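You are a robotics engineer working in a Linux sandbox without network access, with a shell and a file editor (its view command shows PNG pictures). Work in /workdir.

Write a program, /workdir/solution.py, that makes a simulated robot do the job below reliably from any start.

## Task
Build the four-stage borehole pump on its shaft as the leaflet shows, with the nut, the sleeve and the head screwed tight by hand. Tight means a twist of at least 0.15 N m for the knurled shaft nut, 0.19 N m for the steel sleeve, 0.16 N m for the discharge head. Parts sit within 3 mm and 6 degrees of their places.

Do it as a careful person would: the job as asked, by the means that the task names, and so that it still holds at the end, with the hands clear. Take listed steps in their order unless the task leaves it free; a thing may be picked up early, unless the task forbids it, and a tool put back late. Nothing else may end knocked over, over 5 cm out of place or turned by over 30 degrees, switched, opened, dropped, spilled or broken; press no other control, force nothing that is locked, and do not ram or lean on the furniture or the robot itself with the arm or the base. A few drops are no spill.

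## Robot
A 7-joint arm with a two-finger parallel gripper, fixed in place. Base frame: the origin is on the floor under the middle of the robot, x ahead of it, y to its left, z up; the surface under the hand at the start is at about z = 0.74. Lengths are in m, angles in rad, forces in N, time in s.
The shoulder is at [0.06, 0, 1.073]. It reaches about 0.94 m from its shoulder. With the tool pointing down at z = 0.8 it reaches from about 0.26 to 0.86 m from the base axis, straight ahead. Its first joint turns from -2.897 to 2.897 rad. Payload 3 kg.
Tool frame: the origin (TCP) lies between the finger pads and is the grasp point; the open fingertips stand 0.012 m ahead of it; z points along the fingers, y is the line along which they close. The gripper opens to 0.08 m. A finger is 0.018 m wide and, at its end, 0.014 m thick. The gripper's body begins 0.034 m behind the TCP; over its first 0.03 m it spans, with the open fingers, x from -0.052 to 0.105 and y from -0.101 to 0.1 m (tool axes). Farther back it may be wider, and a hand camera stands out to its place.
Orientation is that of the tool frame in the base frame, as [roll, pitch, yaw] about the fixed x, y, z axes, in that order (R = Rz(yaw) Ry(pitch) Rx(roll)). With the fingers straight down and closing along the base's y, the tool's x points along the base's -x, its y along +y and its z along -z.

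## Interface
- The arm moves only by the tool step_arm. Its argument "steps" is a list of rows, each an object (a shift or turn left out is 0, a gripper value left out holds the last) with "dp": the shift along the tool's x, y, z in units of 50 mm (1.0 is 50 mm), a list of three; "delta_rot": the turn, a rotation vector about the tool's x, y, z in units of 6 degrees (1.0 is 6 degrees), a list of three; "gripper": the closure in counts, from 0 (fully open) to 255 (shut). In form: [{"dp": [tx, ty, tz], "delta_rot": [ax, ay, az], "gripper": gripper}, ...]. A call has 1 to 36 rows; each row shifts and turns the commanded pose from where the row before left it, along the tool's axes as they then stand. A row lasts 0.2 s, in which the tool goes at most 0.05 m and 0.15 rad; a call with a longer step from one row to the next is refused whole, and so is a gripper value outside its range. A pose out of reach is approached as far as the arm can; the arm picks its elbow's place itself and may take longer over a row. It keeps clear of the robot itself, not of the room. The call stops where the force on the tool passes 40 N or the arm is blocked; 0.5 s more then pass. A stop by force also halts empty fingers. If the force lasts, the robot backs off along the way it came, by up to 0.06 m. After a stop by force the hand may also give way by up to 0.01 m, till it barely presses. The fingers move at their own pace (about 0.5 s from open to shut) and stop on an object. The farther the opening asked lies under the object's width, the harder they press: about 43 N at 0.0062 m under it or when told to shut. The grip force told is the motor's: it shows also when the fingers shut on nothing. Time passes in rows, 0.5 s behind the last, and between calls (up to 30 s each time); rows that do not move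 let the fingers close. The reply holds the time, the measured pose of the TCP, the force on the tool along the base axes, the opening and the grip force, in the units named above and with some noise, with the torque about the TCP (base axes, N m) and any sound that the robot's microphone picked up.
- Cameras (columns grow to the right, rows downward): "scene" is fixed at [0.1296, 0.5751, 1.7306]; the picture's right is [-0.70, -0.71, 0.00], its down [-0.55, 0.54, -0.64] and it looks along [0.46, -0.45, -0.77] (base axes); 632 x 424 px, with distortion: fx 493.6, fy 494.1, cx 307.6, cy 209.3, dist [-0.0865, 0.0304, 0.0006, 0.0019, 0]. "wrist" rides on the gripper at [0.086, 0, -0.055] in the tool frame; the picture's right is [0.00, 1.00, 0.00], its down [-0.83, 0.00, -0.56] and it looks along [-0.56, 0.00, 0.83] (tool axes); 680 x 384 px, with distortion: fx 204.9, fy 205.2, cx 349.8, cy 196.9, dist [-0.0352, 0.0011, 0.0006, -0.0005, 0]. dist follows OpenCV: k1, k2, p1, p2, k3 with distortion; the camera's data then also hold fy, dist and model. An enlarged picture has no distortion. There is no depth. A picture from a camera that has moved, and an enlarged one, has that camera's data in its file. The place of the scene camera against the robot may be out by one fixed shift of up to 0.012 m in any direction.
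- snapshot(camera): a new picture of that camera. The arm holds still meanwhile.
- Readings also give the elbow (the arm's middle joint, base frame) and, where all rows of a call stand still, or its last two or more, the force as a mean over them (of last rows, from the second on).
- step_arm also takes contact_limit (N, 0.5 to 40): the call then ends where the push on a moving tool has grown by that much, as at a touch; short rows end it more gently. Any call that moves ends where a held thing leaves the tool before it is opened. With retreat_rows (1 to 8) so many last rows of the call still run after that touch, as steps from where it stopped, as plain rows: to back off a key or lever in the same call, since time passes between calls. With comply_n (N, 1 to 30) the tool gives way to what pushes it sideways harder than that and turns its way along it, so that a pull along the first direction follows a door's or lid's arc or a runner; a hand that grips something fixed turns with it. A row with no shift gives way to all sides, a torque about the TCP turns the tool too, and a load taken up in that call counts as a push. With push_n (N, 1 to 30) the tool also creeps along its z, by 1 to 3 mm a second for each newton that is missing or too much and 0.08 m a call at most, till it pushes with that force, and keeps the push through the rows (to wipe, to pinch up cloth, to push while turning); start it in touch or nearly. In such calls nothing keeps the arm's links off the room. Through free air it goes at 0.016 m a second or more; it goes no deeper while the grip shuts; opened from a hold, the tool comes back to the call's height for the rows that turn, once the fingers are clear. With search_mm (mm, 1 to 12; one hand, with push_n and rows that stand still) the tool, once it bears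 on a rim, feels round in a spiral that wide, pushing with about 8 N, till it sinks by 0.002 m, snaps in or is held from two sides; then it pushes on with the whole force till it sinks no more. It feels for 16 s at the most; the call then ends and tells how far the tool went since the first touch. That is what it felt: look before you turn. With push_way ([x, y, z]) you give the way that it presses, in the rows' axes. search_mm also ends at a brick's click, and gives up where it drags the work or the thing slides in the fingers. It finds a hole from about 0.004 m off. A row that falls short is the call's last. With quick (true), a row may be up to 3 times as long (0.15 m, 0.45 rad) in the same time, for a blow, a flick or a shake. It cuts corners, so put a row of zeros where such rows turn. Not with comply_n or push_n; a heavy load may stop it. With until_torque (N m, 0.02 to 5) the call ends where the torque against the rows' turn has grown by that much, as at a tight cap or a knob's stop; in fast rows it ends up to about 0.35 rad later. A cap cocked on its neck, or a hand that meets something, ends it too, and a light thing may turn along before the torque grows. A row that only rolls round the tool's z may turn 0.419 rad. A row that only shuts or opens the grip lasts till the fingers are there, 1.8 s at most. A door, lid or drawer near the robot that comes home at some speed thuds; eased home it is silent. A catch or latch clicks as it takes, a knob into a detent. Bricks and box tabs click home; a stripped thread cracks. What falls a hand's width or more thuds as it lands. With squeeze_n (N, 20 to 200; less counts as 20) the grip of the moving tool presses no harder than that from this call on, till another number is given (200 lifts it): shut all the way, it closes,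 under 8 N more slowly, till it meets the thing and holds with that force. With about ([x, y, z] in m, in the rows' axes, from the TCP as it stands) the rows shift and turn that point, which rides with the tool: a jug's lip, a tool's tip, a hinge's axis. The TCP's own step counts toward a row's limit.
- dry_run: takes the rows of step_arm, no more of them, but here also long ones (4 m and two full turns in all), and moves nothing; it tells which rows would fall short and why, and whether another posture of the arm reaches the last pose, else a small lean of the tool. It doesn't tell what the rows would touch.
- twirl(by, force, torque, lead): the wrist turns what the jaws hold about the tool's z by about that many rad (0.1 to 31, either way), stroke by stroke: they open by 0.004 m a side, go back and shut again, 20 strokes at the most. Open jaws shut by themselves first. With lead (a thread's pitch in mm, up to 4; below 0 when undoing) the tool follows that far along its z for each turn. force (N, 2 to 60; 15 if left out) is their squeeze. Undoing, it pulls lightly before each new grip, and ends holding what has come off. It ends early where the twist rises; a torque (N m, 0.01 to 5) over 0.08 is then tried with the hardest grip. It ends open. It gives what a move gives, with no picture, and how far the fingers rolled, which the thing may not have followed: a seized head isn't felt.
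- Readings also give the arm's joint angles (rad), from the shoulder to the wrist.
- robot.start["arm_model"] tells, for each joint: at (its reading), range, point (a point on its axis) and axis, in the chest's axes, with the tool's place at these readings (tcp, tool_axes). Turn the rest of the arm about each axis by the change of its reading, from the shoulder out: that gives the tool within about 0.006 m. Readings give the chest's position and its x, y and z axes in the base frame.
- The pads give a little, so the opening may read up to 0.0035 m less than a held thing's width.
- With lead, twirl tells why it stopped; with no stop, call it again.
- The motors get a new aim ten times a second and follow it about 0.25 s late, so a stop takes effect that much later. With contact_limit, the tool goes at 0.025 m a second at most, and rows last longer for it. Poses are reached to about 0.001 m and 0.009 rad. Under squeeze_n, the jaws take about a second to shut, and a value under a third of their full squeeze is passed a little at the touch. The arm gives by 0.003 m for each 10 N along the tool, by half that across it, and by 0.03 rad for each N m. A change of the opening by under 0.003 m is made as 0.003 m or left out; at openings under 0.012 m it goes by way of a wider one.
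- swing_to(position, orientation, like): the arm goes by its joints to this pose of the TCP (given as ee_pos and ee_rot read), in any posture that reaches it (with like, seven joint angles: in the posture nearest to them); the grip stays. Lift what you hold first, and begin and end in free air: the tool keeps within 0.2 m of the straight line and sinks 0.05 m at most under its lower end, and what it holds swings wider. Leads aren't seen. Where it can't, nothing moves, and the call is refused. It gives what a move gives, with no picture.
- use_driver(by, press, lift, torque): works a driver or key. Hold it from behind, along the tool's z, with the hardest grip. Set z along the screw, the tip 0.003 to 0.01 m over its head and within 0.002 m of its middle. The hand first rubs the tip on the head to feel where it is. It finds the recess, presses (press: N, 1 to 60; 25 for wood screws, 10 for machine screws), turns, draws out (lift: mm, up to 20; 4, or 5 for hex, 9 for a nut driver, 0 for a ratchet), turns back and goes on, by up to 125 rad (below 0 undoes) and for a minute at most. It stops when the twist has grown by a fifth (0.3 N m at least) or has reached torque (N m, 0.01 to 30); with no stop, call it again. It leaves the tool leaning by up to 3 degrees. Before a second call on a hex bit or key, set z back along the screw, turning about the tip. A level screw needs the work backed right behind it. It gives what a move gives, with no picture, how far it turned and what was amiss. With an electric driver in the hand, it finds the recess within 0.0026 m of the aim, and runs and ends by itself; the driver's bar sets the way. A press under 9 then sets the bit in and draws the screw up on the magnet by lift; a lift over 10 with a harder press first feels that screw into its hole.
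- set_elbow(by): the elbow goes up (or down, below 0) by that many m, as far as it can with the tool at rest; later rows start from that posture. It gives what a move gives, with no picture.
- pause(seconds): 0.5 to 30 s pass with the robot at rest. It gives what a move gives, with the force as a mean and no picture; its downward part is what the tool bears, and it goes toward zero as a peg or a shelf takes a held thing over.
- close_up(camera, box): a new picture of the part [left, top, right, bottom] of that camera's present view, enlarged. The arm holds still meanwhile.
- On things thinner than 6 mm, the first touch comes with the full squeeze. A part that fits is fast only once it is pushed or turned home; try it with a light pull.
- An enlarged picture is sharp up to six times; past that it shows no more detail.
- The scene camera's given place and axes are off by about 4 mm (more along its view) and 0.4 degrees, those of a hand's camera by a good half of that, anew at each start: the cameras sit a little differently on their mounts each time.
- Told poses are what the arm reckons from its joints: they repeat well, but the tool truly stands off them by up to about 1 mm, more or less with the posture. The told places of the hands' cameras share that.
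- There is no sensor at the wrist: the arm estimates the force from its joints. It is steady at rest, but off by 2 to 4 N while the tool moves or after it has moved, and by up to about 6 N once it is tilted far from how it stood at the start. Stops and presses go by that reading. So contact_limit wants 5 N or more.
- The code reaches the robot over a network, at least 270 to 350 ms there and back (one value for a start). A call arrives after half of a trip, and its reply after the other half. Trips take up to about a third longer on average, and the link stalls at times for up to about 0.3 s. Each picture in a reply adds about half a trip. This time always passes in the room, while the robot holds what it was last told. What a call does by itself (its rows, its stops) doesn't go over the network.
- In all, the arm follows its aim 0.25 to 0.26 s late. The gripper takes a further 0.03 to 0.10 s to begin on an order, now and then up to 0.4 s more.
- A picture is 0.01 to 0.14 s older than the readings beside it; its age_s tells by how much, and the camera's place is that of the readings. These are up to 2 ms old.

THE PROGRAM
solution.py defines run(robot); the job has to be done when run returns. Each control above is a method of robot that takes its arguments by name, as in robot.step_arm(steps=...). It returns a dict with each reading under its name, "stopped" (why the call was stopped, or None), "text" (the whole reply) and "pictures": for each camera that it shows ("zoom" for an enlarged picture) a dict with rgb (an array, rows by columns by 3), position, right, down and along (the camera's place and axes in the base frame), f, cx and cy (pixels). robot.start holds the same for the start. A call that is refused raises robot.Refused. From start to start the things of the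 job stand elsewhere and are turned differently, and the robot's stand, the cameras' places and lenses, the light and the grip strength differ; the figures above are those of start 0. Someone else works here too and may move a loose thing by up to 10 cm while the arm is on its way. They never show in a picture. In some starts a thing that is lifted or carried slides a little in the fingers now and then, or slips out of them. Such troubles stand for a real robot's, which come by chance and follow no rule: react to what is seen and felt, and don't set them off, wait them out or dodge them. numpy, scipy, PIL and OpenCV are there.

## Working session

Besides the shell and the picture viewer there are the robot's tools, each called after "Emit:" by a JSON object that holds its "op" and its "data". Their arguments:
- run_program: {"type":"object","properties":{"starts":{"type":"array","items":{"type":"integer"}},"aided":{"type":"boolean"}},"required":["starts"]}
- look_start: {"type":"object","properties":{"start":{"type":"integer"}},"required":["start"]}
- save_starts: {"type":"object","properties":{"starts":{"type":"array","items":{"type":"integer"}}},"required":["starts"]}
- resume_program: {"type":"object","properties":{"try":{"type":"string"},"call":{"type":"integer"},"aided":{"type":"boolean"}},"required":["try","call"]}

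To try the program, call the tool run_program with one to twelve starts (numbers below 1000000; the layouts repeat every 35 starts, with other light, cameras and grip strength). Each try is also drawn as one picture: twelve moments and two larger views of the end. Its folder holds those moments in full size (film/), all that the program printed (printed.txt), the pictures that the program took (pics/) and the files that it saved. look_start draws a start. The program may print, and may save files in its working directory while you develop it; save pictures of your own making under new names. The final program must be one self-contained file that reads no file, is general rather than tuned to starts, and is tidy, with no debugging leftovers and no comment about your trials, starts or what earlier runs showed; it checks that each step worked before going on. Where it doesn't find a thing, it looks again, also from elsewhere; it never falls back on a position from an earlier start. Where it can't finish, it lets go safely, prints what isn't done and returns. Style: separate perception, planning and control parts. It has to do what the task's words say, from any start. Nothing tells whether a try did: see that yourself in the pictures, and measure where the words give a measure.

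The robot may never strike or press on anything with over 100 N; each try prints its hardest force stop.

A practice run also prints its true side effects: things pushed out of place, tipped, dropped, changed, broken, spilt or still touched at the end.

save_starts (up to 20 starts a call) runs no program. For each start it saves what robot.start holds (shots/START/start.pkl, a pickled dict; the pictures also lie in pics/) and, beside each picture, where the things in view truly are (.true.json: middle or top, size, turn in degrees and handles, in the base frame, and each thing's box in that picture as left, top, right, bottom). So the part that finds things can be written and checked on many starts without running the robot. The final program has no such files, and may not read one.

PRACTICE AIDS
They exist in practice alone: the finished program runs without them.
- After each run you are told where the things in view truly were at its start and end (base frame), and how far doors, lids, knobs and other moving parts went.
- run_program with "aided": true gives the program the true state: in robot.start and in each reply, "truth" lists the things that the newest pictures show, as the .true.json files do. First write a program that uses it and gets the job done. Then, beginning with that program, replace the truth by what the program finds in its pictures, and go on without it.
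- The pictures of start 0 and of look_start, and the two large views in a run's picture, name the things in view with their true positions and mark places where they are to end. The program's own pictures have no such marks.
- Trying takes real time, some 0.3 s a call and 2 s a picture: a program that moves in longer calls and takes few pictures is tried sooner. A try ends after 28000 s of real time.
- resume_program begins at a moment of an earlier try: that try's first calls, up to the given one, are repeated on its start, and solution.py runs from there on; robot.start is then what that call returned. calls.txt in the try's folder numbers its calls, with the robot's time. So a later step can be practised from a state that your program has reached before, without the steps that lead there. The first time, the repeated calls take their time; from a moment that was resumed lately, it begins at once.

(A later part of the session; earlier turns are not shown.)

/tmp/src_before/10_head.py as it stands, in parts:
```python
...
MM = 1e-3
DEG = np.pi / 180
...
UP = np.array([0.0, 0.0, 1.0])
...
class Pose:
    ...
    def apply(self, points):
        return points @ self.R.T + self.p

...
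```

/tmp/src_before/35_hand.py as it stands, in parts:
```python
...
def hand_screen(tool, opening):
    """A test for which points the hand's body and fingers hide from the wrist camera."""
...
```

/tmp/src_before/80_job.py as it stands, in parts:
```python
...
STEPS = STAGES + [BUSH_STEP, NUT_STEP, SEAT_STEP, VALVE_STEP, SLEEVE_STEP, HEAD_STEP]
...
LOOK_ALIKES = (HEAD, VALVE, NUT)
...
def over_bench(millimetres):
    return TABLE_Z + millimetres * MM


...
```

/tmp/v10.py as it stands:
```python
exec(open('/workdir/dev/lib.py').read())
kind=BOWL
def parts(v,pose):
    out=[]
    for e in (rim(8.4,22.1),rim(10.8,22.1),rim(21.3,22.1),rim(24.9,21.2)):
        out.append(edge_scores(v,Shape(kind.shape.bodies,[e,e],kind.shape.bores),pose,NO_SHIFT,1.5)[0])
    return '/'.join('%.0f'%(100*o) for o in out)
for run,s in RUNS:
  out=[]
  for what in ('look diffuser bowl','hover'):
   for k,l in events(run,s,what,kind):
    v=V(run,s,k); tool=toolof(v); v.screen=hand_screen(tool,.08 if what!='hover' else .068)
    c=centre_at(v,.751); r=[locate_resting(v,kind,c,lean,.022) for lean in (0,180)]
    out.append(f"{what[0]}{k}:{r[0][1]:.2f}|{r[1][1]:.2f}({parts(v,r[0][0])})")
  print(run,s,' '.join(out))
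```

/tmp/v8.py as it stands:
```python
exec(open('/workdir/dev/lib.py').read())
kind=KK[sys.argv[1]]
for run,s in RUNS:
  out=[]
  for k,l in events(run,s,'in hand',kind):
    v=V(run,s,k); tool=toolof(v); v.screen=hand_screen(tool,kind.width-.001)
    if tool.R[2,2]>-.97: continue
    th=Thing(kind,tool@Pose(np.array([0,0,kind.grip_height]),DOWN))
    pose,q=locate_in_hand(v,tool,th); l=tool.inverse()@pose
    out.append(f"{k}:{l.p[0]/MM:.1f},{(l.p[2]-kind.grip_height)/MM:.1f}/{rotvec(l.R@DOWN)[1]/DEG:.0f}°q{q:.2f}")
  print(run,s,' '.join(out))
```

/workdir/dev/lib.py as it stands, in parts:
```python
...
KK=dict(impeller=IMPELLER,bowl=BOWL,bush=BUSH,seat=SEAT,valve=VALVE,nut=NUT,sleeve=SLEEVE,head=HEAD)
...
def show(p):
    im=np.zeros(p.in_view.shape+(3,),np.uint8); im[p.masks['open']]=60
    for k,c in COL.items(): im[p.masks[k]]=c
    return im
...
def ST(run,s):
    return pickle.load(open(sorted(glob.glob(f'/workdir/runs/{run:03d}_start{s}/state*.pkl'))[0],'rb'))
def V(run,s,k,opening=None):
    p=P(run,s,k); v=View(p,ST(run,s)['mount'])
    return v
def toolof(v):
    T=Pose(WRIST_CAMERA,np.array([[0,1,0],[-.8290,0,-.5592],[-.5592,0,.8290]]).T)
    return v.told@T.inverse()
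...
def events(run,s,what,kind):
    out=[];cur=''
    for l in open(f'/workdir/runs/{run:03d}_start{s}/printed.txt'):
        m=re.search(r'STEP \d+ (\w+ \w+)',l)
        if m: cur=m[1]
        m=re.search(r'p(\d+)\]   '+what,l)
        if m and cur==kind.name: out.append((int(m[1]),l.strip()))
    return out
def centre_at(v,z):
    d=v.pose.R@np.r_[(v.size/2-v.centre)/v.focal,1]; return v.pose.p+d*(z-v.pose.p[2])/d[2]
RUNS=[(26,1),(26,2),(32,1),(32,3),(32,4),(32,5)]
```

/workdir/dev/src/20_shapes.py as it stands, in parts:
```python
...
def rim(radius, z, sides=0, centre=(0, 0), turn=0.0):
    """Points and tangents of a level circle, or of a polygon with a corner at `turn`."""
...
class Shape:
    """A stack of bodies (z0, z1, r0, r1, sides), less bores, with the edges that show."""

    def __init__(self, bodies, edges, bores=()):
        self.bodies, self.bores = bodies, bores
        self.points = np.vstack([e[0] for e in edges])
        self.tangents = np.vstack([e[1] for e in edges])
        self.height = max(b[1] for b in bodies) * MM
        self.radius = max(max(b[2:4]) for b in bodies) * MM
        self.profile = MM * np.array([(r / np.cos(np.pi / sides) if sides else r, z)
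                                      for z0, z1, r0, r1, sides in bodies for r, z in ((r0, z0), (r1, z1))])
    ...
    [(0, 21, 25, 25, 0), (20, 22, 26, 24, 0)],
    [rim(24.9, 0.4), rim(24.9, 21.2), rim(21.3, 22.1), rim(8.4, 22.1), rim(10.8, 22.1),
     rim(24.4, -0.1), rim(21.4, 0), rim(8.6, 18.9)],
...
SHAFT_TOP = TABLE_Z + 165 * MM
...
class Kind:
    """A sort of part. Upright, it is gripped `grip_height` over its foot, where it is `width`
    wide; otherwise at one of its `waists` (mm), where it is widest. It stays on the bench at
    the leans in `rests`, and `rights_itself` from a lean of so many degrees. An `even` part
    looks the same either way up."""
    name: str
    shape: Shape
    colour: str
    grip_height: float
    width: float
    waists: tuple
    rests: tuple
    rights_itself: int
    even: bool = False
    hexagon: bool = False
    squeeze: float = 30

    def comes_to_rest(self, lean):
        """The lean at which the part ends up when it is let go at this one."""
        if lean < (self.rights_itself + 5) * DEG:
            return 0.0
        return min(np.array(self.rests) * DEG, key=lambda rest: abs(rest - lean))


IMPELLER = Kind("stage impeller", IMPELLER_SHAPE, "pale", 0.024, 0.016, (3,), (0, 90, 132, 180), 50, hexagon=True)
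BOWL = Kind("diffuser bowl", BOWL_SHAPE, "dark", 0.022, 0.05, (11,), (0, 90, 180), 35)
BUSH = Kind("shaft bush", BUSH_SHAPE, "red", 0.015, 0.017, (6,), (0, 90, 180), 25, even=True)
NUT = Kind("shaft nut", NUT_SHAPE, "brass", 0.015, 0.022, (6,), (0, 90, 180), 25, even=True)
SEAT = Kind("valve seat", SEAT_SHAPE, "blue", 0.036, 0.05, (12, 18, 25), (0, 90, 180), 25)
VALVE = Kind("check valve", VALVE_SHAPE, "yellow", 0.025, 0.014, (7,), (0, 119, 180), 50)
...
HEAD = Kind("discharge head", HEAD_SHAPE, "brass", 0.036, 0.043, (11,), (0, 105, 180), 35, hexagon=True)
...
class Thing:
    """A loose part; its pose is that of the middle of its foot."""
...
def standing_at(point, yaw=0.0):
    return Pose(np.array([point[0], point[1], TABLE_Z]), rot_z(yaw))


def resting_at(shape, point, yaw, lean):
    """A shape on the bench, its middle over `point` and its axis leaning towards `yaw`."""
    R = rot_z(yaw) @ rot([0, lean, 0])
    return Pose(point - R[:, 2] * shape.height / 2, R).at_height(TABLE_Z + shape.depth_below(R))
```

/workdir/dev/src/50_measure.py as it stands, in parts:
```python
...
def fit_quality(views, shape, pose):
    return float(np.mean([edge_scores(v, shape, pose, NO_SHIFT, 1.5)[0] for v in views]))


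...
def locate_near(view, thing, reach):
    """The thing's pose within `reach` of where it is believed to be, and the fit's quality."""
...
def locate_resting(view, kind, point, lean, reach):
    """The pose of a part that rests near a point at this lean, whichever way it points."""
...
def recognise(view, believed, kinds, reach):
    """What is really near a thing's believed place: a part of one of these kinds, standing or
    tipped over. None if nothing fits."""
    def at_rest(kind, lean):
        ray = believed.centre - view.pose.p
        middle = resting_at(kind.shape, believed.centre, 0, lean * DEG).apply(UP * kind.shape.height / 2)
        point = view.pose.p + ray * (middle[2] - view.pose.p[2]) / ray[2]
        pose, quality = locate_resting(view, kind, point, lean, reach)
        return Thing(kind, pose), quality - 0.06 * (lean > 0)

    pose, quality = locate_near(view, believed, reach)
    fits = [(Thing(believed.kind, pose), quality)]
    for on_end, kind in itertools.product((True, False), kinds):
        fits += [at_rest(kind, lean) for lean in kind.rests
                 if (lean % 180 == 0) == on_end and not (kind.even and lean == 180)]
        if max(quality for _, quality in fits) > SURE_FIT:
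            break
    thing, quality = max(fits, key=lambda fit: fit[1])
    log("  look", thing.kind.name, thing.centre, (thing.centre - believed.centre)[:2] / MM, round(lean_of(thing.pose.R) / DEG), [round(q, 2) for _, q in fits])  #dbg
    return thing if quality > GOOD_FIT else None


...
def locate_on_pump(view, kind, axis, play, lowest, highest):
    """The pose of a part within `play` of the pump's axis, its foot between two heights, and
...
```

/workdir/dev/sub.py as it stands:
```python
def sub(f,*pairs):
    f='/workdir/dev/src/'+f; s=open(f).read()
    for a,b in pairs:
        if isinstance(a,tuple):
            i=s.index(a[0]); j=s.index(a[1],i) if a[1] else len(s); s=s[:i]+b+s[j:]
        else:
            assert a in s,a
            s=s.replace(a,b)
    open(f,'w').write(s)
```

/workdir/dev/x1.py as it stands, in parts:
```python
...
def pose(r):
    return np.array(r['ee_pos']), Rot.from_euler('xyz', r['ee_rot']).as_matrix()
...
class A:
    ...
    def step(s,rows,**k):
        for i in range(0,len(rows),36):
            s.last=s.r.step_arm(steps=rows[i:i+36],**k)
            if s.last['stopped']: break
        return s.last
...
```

```bash
cd /workdir; cat > /tmp/e5.py <<'E'
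exec(open('dev/sub.py').read())
sub('20_shapes.py',("rim(21.3, 22.1), rim(8.4, 22.1), rim(10.8, 22.1),","rim(21.3, 22.1), *4 * [rim(8.4, 22.1)], rim(10.8, 22.1),"),
('''    """A stack of bodies (z0, z1, r0, r1, sides), less bores, with the edges that show."""''',
'''    """A stack of bodies (z0, z1, r0, r1, sides), less bores, with the edges that show.
    An edge that is listed several times counts for that much more."""'''))
E
python3 /tmp/e5.py; cat > /tmp/v11.py <<'E'
exec(open('/workdir/dev/lib.py').read())
kind=KK[sys.argv[1]]
for run,s in RUNS:
  st=ST(run,s); axis=Pose(*st['axis']); out=[]
  for l in open(f'/workdir/runs/{run:03d}_start{s}/printed.txt'):
    m=re.search(r'STEP (\d+)',l)
    if m: step=STEPS[int(m[1])]
    m=re.search(r'p(\d+)\]   on pump .* ([\d.]+)$',l.strip())
    if m and step.kind is kind:
        v=V(run,s,int(m[1])); tool=toolof(v); v.screen=hand_screen(tool,kind.width+.016)
        home=over_bench(step.home); hi=over_bench(step.home+step.thread+6) if tool.p[2]<max(home+.006+kind.shape.height,SHAFT_TOP)+.045 else over_bench(max(step.gate,166)+2)
        p,q=locate_on_pump(v,kind,axis,.005*step.loose,home-.003,hi)
        out.append(f"{m[1]}:{m[2]}>{q:.2f}({(p.p[2]-home)/MM:.1f})")
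  print(run,s,' '.join(out))
E
python3 /tmp/v11.py bowl; python3 /tmp/v11.py impeller; python3 /tmp/v10.py | sed 's/([0-9/]*)//g'; python3 /tmp/v8.py bowl | xargs
```

```text
26 1 36:0.78>0.75(-0.4) 44:0.78>0.76(0.3) 52:0.68>0.63(-0.3) 60:0.77>0.74(0.0)
26 2 26:0.79>0.75(0.2) 34:0.76>0.78(-0.1) 49:0.73>0.72(-0.4) 57:0.73>0.75(-0.9)
32 1 26:0.79>0.75(-0.0) 45:0.0>0.00(-3.8) 46:0.0>0.00(-3.3) 55:0.7>0.67(-0.9) 71:0.43>0.41(-2.1) 72:0.38>0.30(-1.7) 76:0.51>0.45(-1.4) 77:0.74>0.49(3.1) 78:0.74>0.64(-2.2) 79:0.77>0.58(0.3) 80:0.73>0.49(3.2) 81:0.74>0.60(-1.9) 82:0.74>0.54(2.2) 83:0.74>0.62(-2.0)
32 3 45:0.82>0.74(-0.1) 53:0.8>0.81(0.2) 116:0.73>0.74(0.1) 124:0.69>0.74(-0.9)
32 4 26:0.8>0.78(1.1) 34:0.75>0.78(-0.4) 42:0.77>0.74(-0.5) 50:0.77>0.78(-0.5)
32 5 26:0.83>0.80(0.1) 37:0.79>0.48(2.7) 45:0.77>0.77(1.0) 53:0.69>0.62(-0.1)
26 1 27:0.35>0.32(17.0) 28:0.25>0.23(6.3) 32:0.81>0.80(-0.1) 40:0.78>0.74(-0.3) 48:0.76>0.77(-0.4) 56:0.78>0.79(-0.5)
26 2 22:0.78>0.74(0.2) 30:0.76>0.74(-0.4) 40:0.36>0.34(18.7) 41:0.34>0.34(-1.6) 45:0.73>0.73(-0.0) 53:0.83>0.81(0.2)
32 1 22:0.8>0.80(-0.6) 29:0.0>0.45(-2.7) 30:0.38>0.00(-3.0) 36:0.78>0.78(-0.1) 59:0.71>0.72(-0.8)
32 3 24:0.31>0.31(18.1) 25:0.22>0.23(5.9) 36:0.36>0.33(13.9) 37:0.23>0.22(5.7) 41:0.8>0.79(0.6) 49:0.8>0.79(-0.1) 59:0.41>0.42(6.7) 60:0.35>0.34(-1.5) 66:0.43>0.43(7.0) 67:0.32>0.34(1.0) 73:0.39>0.41(6.3) 74:0.32>0.38(-1.8) 80:0.36>0.40(7.2) 81:0.36>0.38(0.5) 87:0.41>0.38(6.5) 88:0.32>0.38(0.6) 94:0.41>0.37(6.6) 95:0.34>0.40(-1.4) 104:0.29>0.41(2.2) 105:0.31>0.36(-2.4) 109:0.78>0.78(-0.0) 120:0.76>0.74(-0.0)
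32 4 22:0.76>0.78(0.9) 30:0.79>0.77(0.2) 38:0.82>0.80(-0.2) 46:0.81>0.77(0.7)
32 5 22:0.8>0.80(1.1) 33:0.79>0.80(1.0) 41:0.8>0.82(0.8) 49:0.76>0.78(0.9)
26 1 l33:0.93|0.53 l41:0.90|0.67 l49:0.89|0.64 l57:0.91|0.64 h34:0.91|0.61 h42:0.87|0.60 h50:0.88|0.61 h58:0.91|0.64
26 2 l23:0.87|0.64 l31:0.90|0.74 l46:0.93|0.61 l54:0.92|0.60 h24:0.89|0.61 h32:0.89|0.66 h47:0.87|0.64 h55:0.88|0.57
32 1 l23:0.94|0.52 l37:0.88|0.66 l47:0.56|0.78 l50:0.17|0.23 l52:0.90|0.69 l60:0.50|0.85 l63:0.12|0.29 l73:0.51|0.68 h24:0.93|0.63 h38:0.84|0.59 h48:0.64|0.90 h53:0.88|0.60 h61:0.62|0.95 h64:0.41|0.43 h74:0.55|0.81
32 3 l42:0.90|0.52 l50:0.90|0.53 l110:0.89|0.62 l113:0.89|0.56 l121:0.92|0.50 h43:0.87|0.61 h51:0.88|0.58 h111:0.89|0.59 h114:0.89|0.62 h122:0.90|0.56
32 4 l23:0.91|0.67 l31:0.90|0.65 l39:0.90|0.65 l47:0.94|0.63 h24:0.91|0.60 h32:0.89|0.65 h40:0.88|0.65 h48:0.90|0.62
32 5 l23:0.92|0.70 l34:0.94|0.54 l42:0.92|0.66 l50:0.92|0.56 h24:0.90|0.58 h35:0.90|0.67 h43:0.93|0.63 h51:0.91|0.64
26 1 35:-1.1,1.9/-0°q0.90 43:1.1,1.0/1°q0.90 51:0.7,2.0/-0°q0.91 59:-0.7,1.8/-0°q0.88 26 2 25:0.7,1.4/1°q0.88 33:-0.5,1.9/-0°q0.89 48:-1.5,1.8/-0°q0.91 56:-0.6,2.5/-1°q0.90 32 1 25:-1.0,1.6/-1°q0.89 54:-0.9,2.6/-0°q0.88 75:0.6,1.9/-0°q0.62 32 3 44:0.6,0.9/1°q0.90 52:-1.3,2.2/-1°q0.92 112:1.9,3.1/4°q0.91 115:-1.8,2.9/-1°q0.89 123:-0.1,2.1/-0°q0.90 32 4 25:0.7,2.0/-0°q0.92 33:1.9,1.6/0°q0.91 41:0.8,0.9/0°q0.91 49:1.5,1.2/-0°q0.92 32 5 25:0.7,1.5/-0°q0.92 36:0.5,1.1/-0°q0.90 44:2.4,0.4/0°q0.92 52:1.8,1.7/0°q0.93
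```

```bash
cd /workdir; cat > /tmp/e6.py <<'E'
exec(open('dev/sub.py').read())
sub('20_shapes.py',("*4 * [rim(8.4, 22.1)], ","rim(8.4, 22.1), "),
('''with the edges that show.
    An edge that is listed several times counts for that much more."""''','''with the edges that show."""'''),
("    looks the same either way up.\"\"\"","    looks the same either way up; one with a `top_mark` does but for that.\"\"\""),
("    squeeze: float = 30\n","    squeeze: float = 30\n    top_mark: Shape = None\n"),
("(11,), (0, 90, 180), 35)","(11,), (0, 90, 180), 35,\n            top_mark=Shape([(21, 22, 8.4, 8.4, 0)], [rim(8.4, 22.1)]))"),
("(12, 18, 25), (0, 90, 180), 25)","(12, 18, 25), (0, 90, 180), 25,\n            top_mark=Shape([(35, 36, 10.2, 10.2, 0)], [rim(10.2, 36.2)]))"))
sub('50_measure.py',
(("    def at_rest(kind, lean):","    for on_end, kind in"),
'''    def judged(kind, pose, quality):
        thing = Thing(kind, pose)
        if thing.upright and kind.top_mark:
            quality = min(quality, fit_quality([view], kind.top_mark, pose) + 0.1)
        return thing, quality - 0.06 * (not thing.on_end)

    def at_rest(kind, lean):
        ray = believed.centre - view.pose.p
        middle = resting_at(kind.shape, believed.centre, 0, lean * DEG).apply(UP * kind.shape.height / 2)
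        point = view.pose.p + ray * (middle[2] - view.pose.p[2]) / ray[2]
        return judged(kind, *locate_resting(view, kind, point, lean, reach))

    fits = [judged(believed.kind, *locate_near(view, believed, reach))]
'''))
E
python3 /tmp/e6.py; cat /tmp/u5.py; cat > /tmp/v12.py <<'E'
exec(open('/workdir/dev/lib.py').read())
def log(*a): print('   ',a[1].split()[-1],a[4],a[5],end='')
for kind in (BOWL,SEAT,HEAD,VALVE,NUT,BUSH,IMPELLER):
 for run,s in RUNS:
  for k,l in events(run,s,'look '+kind.name,kind):
    v=V(run,s,k); tool=toolof(v); v.screen=hand_screen(tool,.08)
    c=centre_at(v,.74+kind.shape.height/2)
    recognise(v,Thing(kind,standing_at(c)),[kind]+[o for o in LOOK_ALIKES if o is not kind and kind in LOOK_ALIKES],.022)
 print()
E
python3 /tmp/v12.py | sed 's/np.float[0-9]*//g; s/[()]//g; s/ 0\./ ./g; s/\[0\./[./g; s/  */ /g'
```

```text
exec(open('/tmp/u4.py').read().split("if __name__")[0])
import time,re
cases=[(BOWL,23,126,90),(SEAT,23,186,180),(SEAT,23,157,90),(HEAD,24,128,105),(HEAD,24,153,180),(IMPELLER,23,66,90),(IMPELLER,23,93,132),(VALVE,25,70,119),(NUT,25,102,90),(NUT,25,125,0),(BUSH,25,153,0),
(IMPELLER,23,42,0),(BOWL,23,97,0),(SEAT,23,137,0),(VALVE,24,43,0),(HEAD,24,105,0),(BUSH,24,157,0),(NUT,25,80,0),(BOWL,25,160,0)]
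ims=[]
for kind,r,n,lean in cases:
    v=V(r,n); d=v.pose.R@np.r_[(v.size/2-v.centre)/v.focal,1]; pt=v.pose.p+d*(TABLE_Z+.015-v.pose.p[2])/d[2]
    t0=time.time(); res={l:locate_resting(v,kind,pt,l,.04 if n in(93,70) else .022) for l in kind.rests}
    b=max(res,key=lambda l:res[l][1])
    print(kind.name,r,n,lean,{l:(round(q,2),len(edges_in_view(v,kind.shape,p)[0])) for l,(p,q) in res.items()},round(time.time()-t0,1))
    ims.append(overlay(v,[(kind.shape,res[b][0])]))
tile(ims,5,sc=.45)
 bowl 0 [.89, .89, .73] bowl 0 [.85, .85, .74] bowl 0 [.85, .85, .73] bowl 0 [.85, .85, .71] bowl 0 [.84, .84, .7] bowl 0 [.89, .89, .82] bowl 0 [.86, .86, .7] bowl 0 [.89, .89, .68] bowl 0 [.88, .88, .69] bowl 0 [.85, .85, .75] bowl 180 [.29, .29, .8] bowl 180 [.18, .18, .2, .19] bowl 0 [.87, .87, .77] bowl 180 [.29, .29, .89] bowl 90 [.23, .23, .26, .85] bowl 180 [.23, .23, .71, .29] bowl 0 [.87, .87, .67] bowl 0 [.87, .87, .66] bowl 0 [.86, .86, .7] bowl 0 [.86, .86, .64] bowl 0 [.87, .87, .69] bowl 0 [.88, .88, .72] bowl 0 [.87, .87, .7] bowl 0 [.88, .88, .72] bowl 0 [.89, .89, .71] bowl 0 [.88, .88, .75] bowl 0 [.89, .89, .68] bowl 0 [.88, .88, .73] bowl 0 [.88, .88, .73]
 seat 0 [1.0, 1.0, .63] seat 0 [1.0, 1.0, .63] seat 0 [1.0, 1.0, .62] seat 0 [1.0, 1.0, .61]
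 head 0 [.96, .96, .52] head 0 [.96, .96, .55] head 0 [.95, .95, .51] head 0 [.95, .95, .51] head 0 [.97, .97, .48] head 180 [.57, .57, .96] head 105 [.33, .33, .28, .37, .29, .4, .71, .35, .63] head 0 [.95, .95, .59] head 0 [.96, .96, .49] head 0 [.96, .96, .52] head 0 [.94, .94, .49]
 valve 0 [.93, .93, .71] valve 0 [.96, .96, .7] valve 0 [.92, .92, .74] valve 0 [.96, .96, .74]
 nut 0 [.98, .98] nut 0 [.95, .95] nut 0 [.9, .9] nut 0 [.96, .96] nut 0 [.96, .96] nut 0 [.96, .96] nut 0 [.95, .95]
 bush 0 [.98, .98] bush 0 [.99, .99] bush 0 [.98, .98] bush 0 [1.0, 1.0] bush 0 [1.0, 1.0]
 impeller 0 [.9, .9, .53] impeller 0 [.91, .91, .58] impeller 0 [.93, .93, .52] impeller 0 [.88, .88, .6] impeller 0 [.92, .92, .55] impeller 0 [.91, .91, .55] impeller 0 [.88, .88, .55] impeller 0 [.86, .86, .55] impeller 0 [.9, .9, .53] impeller 0 [.86, .86, .58] impeller 0 [.9, .9, .57] impeller 0 [.91, .91, .51] impeller 180 [.1, .1, .11, .08, .06] impeller 0 [.89, .89, .53] impeller 0 [.89, .89, .57] impeller 0 [.9, .9, .54] impeller 0 [.9, .9, .56] impeller 0 [.9, .9, .52] impeller 0 [.89, .89, .58] impeller 0 [.89, .89, .63] impeller 0 [.91, .91, .56] impeller 0 [.92, .92, .55] impeller 0 [.92, .92, .58] impeller 0 [.92, .92, .57] impeller 0 [.91, .91, .59] impeller 0 [.91, .91, .56] impeller 0 [.9, .9, .54] impeller 0 [.89, .89, .56] impeller 0 [.92, .92, .56] impeller 0 [.92, .92, .55] impeller 0 [.9, .9, .59] impeller 0 [.89, .89, .63] impeller 0 [.89, .89, .61] impeller 0 [.89, .89, .61] impeller 0 [.9, .9, .56] impeller 0 [.89, .89, .54] impeller 0 [.89, .89, .52]
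```

```bash
cd /workdir; python3 /tmp/u5.py 2>&1 | sed 's/np.float[0-9]*//g' | head -12 | cut -c1-150; for d in runs/026_start2 runs/032_start[345]; do grep -A8 "foot at \(4[0-9]\|5[0-2]\)\." $d/printed.txt | grep "on pump" | cut -c1-90 | awk 'NR%2==0'; done; sed -n '/^\[792/,/^\[832/p' runs/032_start3/printed.txt | grep -v "settle\|feel" | cut -c1-120
```

```text
diffuser bowl 23 126 90 {0: (0.23, 316), 90: (0.95, 297), 180: (0.26, 361)} 2.1
valve seat 23 186 180 {0: (0.76, 213), 90: (0.47, 205), 180: (0.99, 384)} 2.4
valve seat 23 157 90 {0: (0.33, 212), 90: (0.98, 315), 180: (0.38, 384)} 2.5
discharge head 24 128 105 {0: (0.48, 329), 105: (0.84, 365), 180: (0.38, 402)} 4.5
discharge head 24 153 180 {0: (0.54, 330), 105: (0.45, 364), 180: (0.95, 406)} 4.8
stage impeller 23 66 90 {0: (0.24, 337), 90: (0.78, 183), 132: (0.39, 174), 180: (0.28, 169)} 6.9
stage impeller 23 93 132 {0: (0.44, 243), 90: (0.32, 187), 132: (0.83, 140), 180: (0.49, 122)} 15.8
check valve 25 70 119 {0: (0.52, 177), 119: (0.86, 155), 180: (0.48, 149)} 5.8
shaft nut 25 102 90 {0: (0.52, 118), 90: (0.76, 128), 180: (0.5, 154)} 1.0
shaft nut 25 125 0 {0: (0.97, 118), 90: (0.52, 126), 180: (0.92, 154)} 1.1
shaft bush 25 153 0 {0: (1.0, 122), 90: (0.69, 126), 180: (1.0, 158)} 1.0
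stage impeller 23 42 0 {0: (0.92, 330), 90: (0.51, 233), 132: (0.59, 146), 180: (0.59, 172)} 7.0
[460 1329 p94]   on pump [0.284  0.6697 0.5282] 0.39195464338024144 0.99
[663 1262 p153]   on pump [ 1.1193 -0.0229  0.8792] 0.18546598809009054 0.98
[865 1798 p199]   on pump [0.21 0.04 4.02] 0.1540687641089147 0.94
[873 1866 p201]   on pump [-0.0927 -0.1568  0.3406] 0.09605939925880728 0.93
[1024 2254 p230]   on pump [-0.3056  0.9467  0.6669] 0.22365637987370274 0.96
[377 750 p80]   on pump [-0.3307 -0.0274  0.9084] 0.24562992433193456 0.96
[433 839 p103]   on pump [-0.2375  0.3852  0.5437] 0.10614967014031249 0.93
[623 1474 p141]   on pump [-0.18  0.45  4.44] 0.030170511844382672 0.99
[631 1552 p143]   on pump [-0.3344 -0.1011 -0.2934] 0.47772693000065114 0.95
[792 1678 p181] survey [('head', 0.49, 0.101), ('sleeve', 0.662, -0.274)]
[795 1683 p182]   on pump [-0.29  0.1  -3.12] 0.28091268330938607 0.0
[797 1685 p183]   on pump [ 0.51  0.08 -3.72] 0.4307317344673592 0.0
[799 1687 p184]   on pump [-0.8933  0.1592 -0.3966] 0.03380602613211694 0.78
[801 1689 p185]   on pump [-1.63  0.57  0.77] 0.05600407196873453 0.95
[801 1689 p185] STEP 11 check valve [0.166, 0.124, -0.353, 2.164, 0.054, 0.857, -0.037]
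[803 1690 p186]   on pump [-1.73  0.49  0.56] 0.06766906649098169 0.95
[807 1697 p186]    grip 0.0125 33.0
[810 1700 p187]   in hand [-0.2842 -1.2648  0.6789] [ 0.0136  0.9217 -0.    ] 0.81
[818 1711 p187]   foot at 173.07
[821 1714 p188]   on pump [-0.3237 -0.0569  0.7975] 0.08629123060082197 0.96
[821 1714 p188] STEP 12 steel sleeve [0.152, 0.131, -0.34, 2.154, 0.059, 0.869, -0.042]
[823 1716 p189]   on pump [-0.3877  0.1885 -0.9944] 0.42642845292538817 0.5
[825 1718 p190]   on pump [ 0.19  0.28 -3.45] 0.23898383381155244 0.0
[827 1720 p191]   on pump [ 0.0549 -0.6444 -0.2668] 0.15399803703357817 0.78
[829 1722 p192]   on pump [-0.3488 -0.0959  0.7046] 0.06056798241798205 0.95
[832 1727 p193]   look steel sleeve [ 0.6615 -0.2722  0.768 ] [-0.1   1.56] 90 [0.83, 0.18]
```

```bash
cd /workdir; cat dev/src/40_survey.py
```

```text
# ======================================================================================
# Perception: colour survey of the bench
# ======================================================================================

def tones(rgb):
    """Per pixel, in logarithms: red over green, blue over green, brightness."""
    log = cv2.GaussianBlur(np.log(rgb.astype(np.float32) + 8), (0, 0), 0.7)
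    return np.dstack([log[..., 0] - log[..., 1], log[..., 2] - log[..., 1], log.mean(axis=2)])


def colour_masks(tone):
    """Sorts tones, taken relative to the bench top's, into the colours of the job."""
    red, blue, bright = np.moveaxis(tone, -1, 0)
    grey = (red + blue > 0.065) & (np.abs(red - 0.07) < 0.12) & (np.abs(blue - 0.1) < 0.14)
    warm = (blue < -0.2) & (red > 0.08) & (red < 0.6)
    return {"bench": (np.hypot(red, blue) < 0.05) & (bright > -0.7) & (bright < 0.45),
            "red": (red > 0.4) & (blue > -0.3),
            "blue": blue - red > 0.6,
            "brass": warm,
            "yellow": warm & (blue < -0.7) & (bright > -0.3),
            "grey": grey | (bright > 0.55) | (bright < -1.2),
            "dark": grey & (bright < -0.25) & (blue > red),
            "pale": grey & (bright > -0.35) & (red > blue + 0.02),
            "steel": grey & (bright > -0.25) & (red < blue + 0.025) | (bright > 0.65)}


def disc(radius):
    return cv2.getStructuringElement(cv2.MORPH_ELLIPSE, (int(radius) * 2 + 1,) * 2)


def mean_under(kernel, values):
    return cv2.filter2D(values.astype(np.float32), -1, kernel / np.float32(kernel.sum()),
                        borderType=cv2.BORDER_CONSTANT)


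def grown(mask, radius):
    return cv2.dilate(mask.astype(np.uint8), disc(radius)) > 0


def square_grid(half, step):
    axis = np.arange(-round(half / step), round(half / step) + 1) * step
    return np.array([[x, y, 0] for x in axis for y in axis])


class Patch:
    """A square piece of the bench as one view shows it, redrawn as if from straight above."""
    CELL = 2 * MM
    HEIGHT = TABLE_Z + 10 * MM

    def __init__(self, view, centre, half):
        self.view = view
        axis = np.arange(-half, half, self.CELL)
        x, y = np.meshgrid(centre[0] + axis, centre[1] + axis, indexing="ij")
        self.points = np.dstack([x, y, np.full(x.shape, self.HEIGHT)])
        self.in_view = view.shows(self.points)
        tone = sample(tones(view.rgb), view.project(self.points))
        tone -= self._bench_tone(tone)
        for _ in range(2):
            bare = (colour_masks(tone)["bench"] & self.in_view).astype(np.float32)
            tone -= cv2.GaussianBlur(tone * bare[..., None], (0, 0), 20) / (
                cv2.GaussianBlur(bare, (0, 0), 20)[..., None] + 0.02)
        self.masks = {name: mask & self.in_view for name, mask in colour_masks(tone).items()}
        self.masks["open"] = self.in_view.copy()

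    def _bench_tone(self, tone):
        """The commonest tone among the greenest third of the patch."""
        values = tone[self.in_view] if self.in_view.any() else np.zeros((1, 3), np.float32)
        values = values[::max(1, len(values) // 20000)]
        tint = values[:, :2].max(axis=1)
        common = np.median(values[tint <= np.percentile(tint, 35)], axis=0)
        for _ in range(4):
            alike = np.hypot(*(values - common)[:, :2].T) < 0.04
            common = np.median(values[alike], axis=0) if alike.any() else common
        return common

    def cells_of(self, points):
        """The cells (row, column) in which these points are seen."""
        eye = self.view.pose.p
        depth = np.maximum(eye[2] - points[..., 2:], 0.02)
        shadow = eye + (points - eye) * (eye[2] - self.HEIGHT) / depth
        return np.round((shadow - self.points[0, 0])[..., :2] / self.CELL).astype(np.int32)

    def point_at(self, cell, z):
        """The point at height z that is seen in this cell."""
        eye = self.view.pose.p
        point = self.points[0, 0] + np.array([cell[0], cell[1], 0]) * self.CELL
        return eye + (point - eye) * (eye[2] - z) / (eye[2] - self.HEIGHT)

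    def cover_of(self, corners):
        """The cells that the convex body with these corners covers in the view."""
        hull = cv2.convexHull(np.ascontiguousarray(self.cells_of(corners)[:, ::-1]))
        return cv2.fillConvexPoly(np.zeros(self.in_view.shape, np.uint8), hull, 1) > 0

    def blank(self, cells):
        for mask in self.masks.values():
            mask &= ~cells

    def blank_surroundings(self):
        """Leaves out what is not bench top and is too large for a part or runs out of view."""
        other = cv2.morphologyEx((self.masks["open"] & ~self.masks["bench"]).astype(np.uint8),
                                 cv2.MORPH_OPEN, disc(2))
        count, labels, stats, _ = cv2.connectedComponentsWithStats(other)
        unwanted = np.hypot(stats[:, 2], stats[:, 3]) * self.CELL > 0.4
        unwanted[np.unique(labels[grown(~np.pad(self.in_view[1:-1, 1:-1], 1), 3)])] = True
        unwanted[0] = False
        self.blank(grown(unwanted[labels], 2))

    def spots(self, colour, radius, least):
        """The cells in which a round spot of this colour and size lies, the best first."""
        mask, radius = self.masks[colour], radius / self.CELL
        ring = disc(1.35 * radius + 5)
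        ring -= np.pad(disc(1.35 * radius + 1), 4)
        score = cv2.GaussianBlur(mean_under(disc(radius), mask) - 0.8 * mean_under(ring, mask), (0, 0), 1.5)
        cells = np.argwhere((score == cv2.dilate(score, disc(radius))) & (score > least))
        return sorted(cells, key=lambda cell: -score[tuple(cell)])


def find_stand(patch):
    """The rough place of a blue plate with a brass middle; None if there is none."""
    blue, brass = patch.masks["blue"], patch.masks["brass"]
    score = (np.minimum(mean_under(disc(30), blue), 0.5) * np.minimum(mean_under(disc(26), brass), 0.15)
             * mean_under(disc(28), blue | brass) * (mean_under(disc(70), patch.masks["bench"]) > 0.35))
    if score.max() < 0.015:
        return None
    return patch.point_at(np.unravel_index(score.argmax(), score.shape), TABLE_Z + 12 * MM)


LEAFLET_HALF_WIDTH, LEAFLET_DEPTH, LEAFLET_HEIGHT = 0.205, 0.145, 0.265


def leaflet_points(across, up):
    """Points of the leaflet's leaning face; its frame sits on its foot, x pointing backwards."""
    across, up = (g.ravel() for g in np.meshgrid(across, up))
    return np.c_[up * LEAFLET_DEPTH, across * LEAFLET_HALF_WIDTH, up * LEAFLET_HEIGHT]


def find_leaflet(views, stand):
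    """The leaflet's pose, from the large pale sheet near the stand; None if there is none."""
    sheets = []
    for view in views:
        tone = tones(view.rgb)
        around = view.project(prism(stand, 0.11, 0, sides=90))
        tone -= np.median(sample(tone, around[view.in_frame(around)]), axis=0)
        paper = (colour_masks(tone)["pale"] & (tone[..., 2] > 0.1)).astype(np.float32)
        sheets.append(cv2.GaussianBlur(paper, (0, 0), 1.5))
    foot = np.linspace(-0.9, 0.9, 9)
    inside = np.vstack([leaflet_points([-0.95, -0.5, 0, 0.5, 0.95], np.linspace(0.1, 0.95, 6)),
                        leaflet_points(foot, [0.035])])
    outside = np.vstack([leaflet_points([-1.07, 1.07], np.linspace(0.05, 0.9, 6)),
                         leaflet_points(foot, [0]) - [0.015, 0, 0]])

    def paper_share(points):
        return np.mean([sample(s, v.project(points)).mean(axis=1) for v, s in zip(views, sheets)], axis=0)

    def best_of(places, yaws):
        scores = np.array([paper_share(places[:, None] + inside @ rot_z(yaw).T)
                           - paper_share(places[:, None] + outside @ rot_z(yaw).T) for yaw in yaws])
        i, j = np.unravel_index(scores.argmax(), scores.shape)
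        return scores[i, j], yaws[i], places[j]

    away = heading(stand.p - SHOULDER)
    score, yaw, place = best_of(stand.p + 0.25 * level(away) + square_grid(0.24, 0.016),
                                away + np.arange(-64, 65, 8) * DEG)
    score, yaw, place = best_of(place + square_grid(0.03, 0.004), yaw + np.arange(-8, 9, 2) * DEG)
    return Pose(place, rot_z(yaw)) if score > 0.15 else None


def find_standing_sleeve(patch):
    """The sleeve on its end. Its wall mirrors the bench; only its rim shows, as a thin ring."""
    top = TABLE_Z + SLEEVE_SHAPE.height
    eye = patch.view.pose.p[2]
    radius = 0.027 / patch.CELL * (eye - patch.HEIGHT) / (eye - top)
    steel = patch.masks["steel"]
    size = int(radius) + 8

    def on_ring(ring_radius, mask):
        ring = cv2.circle(np.zeros((2 * size + 1,) * 2, np.uint8), (size, size), round(ring_radius), 1)
        return mean_under(ring, mask)

    score = on_ring(radius, grown(steel, 1)) - on_ring(radius - 6, steel) - on_ring(radius + 6, steel)
    if score.max() < 0.65:
        return None
    return Thing(SLEEVE, standing_at(patch.point_at(np.unravel_index(score.argmax(), score.shape), top)))


def find_lying_sleeve(patch):
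    """The sleeve on its side, where its outline best covers steel; None if there is none."""
    steel, grey = patch.masks["steel"], patch.masks["grey"] | patch.masks["steel"]
    density = mean_under(disc(18), steel)
    if density.max() < 0.25:
        return None
    rough, reach = np.array(np.unravel_index(density.argmax(), density.shape)), 60
    place = patch.point_at(rough, TABLE_Z + SLEEVE_SHAPE.radius)

    def around(mask, half):
        return np.pad(mask, half)[rough[0]:rough[0] + 2 * half + 1, rough[1]:rough[1] + 2 * half + 1]

    steel, grey, bench = (around(m, 2 * reach) for m in (steel, grey, patch.masks["bench"]))
    best = (0.42, None)
    for yaw in np.arange(0, 180, 4) * DEG:
        pose = resting_at(SLEEVE_SHAPE, place, yaw, 90 * DEG)
        outline = around(patch.cover_of(prism(pose, SLEEVE_SHAPE.radius, SLEEVE_SHAPE.height)), reach)
        border = grown(outline, 5) & ~outline
        score = mean_under(outline, 0.3 * steel + 0.7 * grey - 0.3 * bench) - 0.3 * mean_under(border, grey)
        cell = np.array(np.unravel_index(score.argmax(), score.shape))
        if score.max() > best[0]:
            centre = patch.point_at(rough + cell - 2 * reach, TABLE_Z + SLEEVE_SHAPE.radius)
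            best = score.max(), Thing(SLEEVE, resting_at(SLEEVE_SHAPE, centre, yaw, 90 * DEG))
    return best[1]


def find_things(patch):
    """The loose parts in a patch, by colour and size. Each is blanked once it is found."""
    things = []

    def take(thing):
        things.append(thing)
        patch.blank(grown(patch.cover_of(thing.outline()), 2))

    sleeve = find_standing_sleeve(patch) or find_lying_sleeve(patch)
    if sleeve:
        take(sleeve)
    for kind, least in ((SEAT, 0.4), (VALVE, 0.48), (HEAD, 0.55), (BOWL, 0.4), (IMPELLER, 0.36),
                        (VALVE, 0.3), (NUT, 0.36), (BUSH, 0.33)):
        for cell in patch.spots(kind.colour, kind.shape.radius, least):
            if patch.masks["open"][tuple(cell)]:
                take(Thing(kind, standing_at(patch.point_at(cell, TABLE_Z + 0.45 * kind.shape.height))))
    return things


class Bench:
    """What is known of the bench: the stand, the leaflet, the loose parts, the bare top."""
    HALF = 0.66
    STEEPEST_VIEW = 48 * DEG

    def __init__(self, stand, leaflet):
        self.stand, self.leaflet = stand, leaflet
        self.middle = stand.p.copy()
        self.stack_top = TABLE_Z + 53 * MM
        self.things = []
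        self.top = None

    def update(self, view):
        """Takes in a wide view: adds what it shows and forgets what has left its place."""
        patch = Patch(view, self.middle, self.HALF)
        eye = view.pose.p
        steep = np.linalg.norm((patch.points - eye)[..., :2], axis=-1) < (
            (eye[2] - TABLE_Z) * np.tan(self.STEEPEST_VIEW))
        bare = patch.masks["bench"] & steep
        self.top = bare if self.top is None else self.top | bare
        self.things = [t for t in self.things if not self._is_bare(patch, bare, t)]

        patch.blank(patch.cover_of(prism(self.stand, 0.033, self.stack_top - TABLE_Z + 0.003)))
        patch.blank(patch.cover_of(prism(self.stand, 0.008, SHAFT_TOP - TABLE_Z + 0.003)))
        patch.masks["blue"] &= ~patch.cover_of(prism(self.stand, 0.086, 0.008, 4, 45 * DEG))
        if self.leaflet:
            patch.blank(patch.cover_of(self.leaflet.apply(np.vstack([
                leaflet_points([-1.05, 1.05], [-0.03, 1.03]), [[0.21, 0.215, 0], [0.21, -0.215, 0]]]))))
        patch.blank_surroundings()
        for thing in find_things(patch):
            cell = np.clip(patch.cells_of(thing.centre), 0, len(steep) - 1)
            if steep[tuple(cell)]:
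                self.note(thing)

    @staticmethod
    def _is_bare(patch, bare, thing):
        shape = thing.kind.shape
        top = thing.centre + abs(thing.pose.R[2, 2]) * shape.height / 2 * UP
        cover = patch.cover_of(prism(Pose(top), shape.radius, 0))
        return cover.any() and bare[cover].mean() > 0.87

    def note(self, thing):
        """Records a thing in place of any that were believed to be where it is."""
        self.things = [t for t in self.things if gap(t.centre, thing.centre) > 0.8 * (
            t.kind.shape.radius + thing.kind.shape.radius)] + [thing]

    def forget(self, thing):
        self.things = [t for t in self.things if t is not thing]

    def edge_distance(self, points):
        """How far these points lie inside the part of the bench top that has been seen."""
        solid = cv2.morphologyEx(np.pad(self.top, 60).astype(np.uint8), cv2.MORPH_CLOSE, disc(18))
        count, labels, stats, _ = cv2.connectedComponentsWithStats(1 - solid)
        solid |= (stats[:, cv2.CC_STAT_AREA] * Patch.CELL ** 2 < 0.05)[labels]
        depth = cv2.distanceTransform(solid, cv2.DIST_L2, 3) * Patch.CELL
        return sample(depth, ((points - self.middle)[..., 1::-1] + self.HALF) / Patch.CELL + 60)
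```

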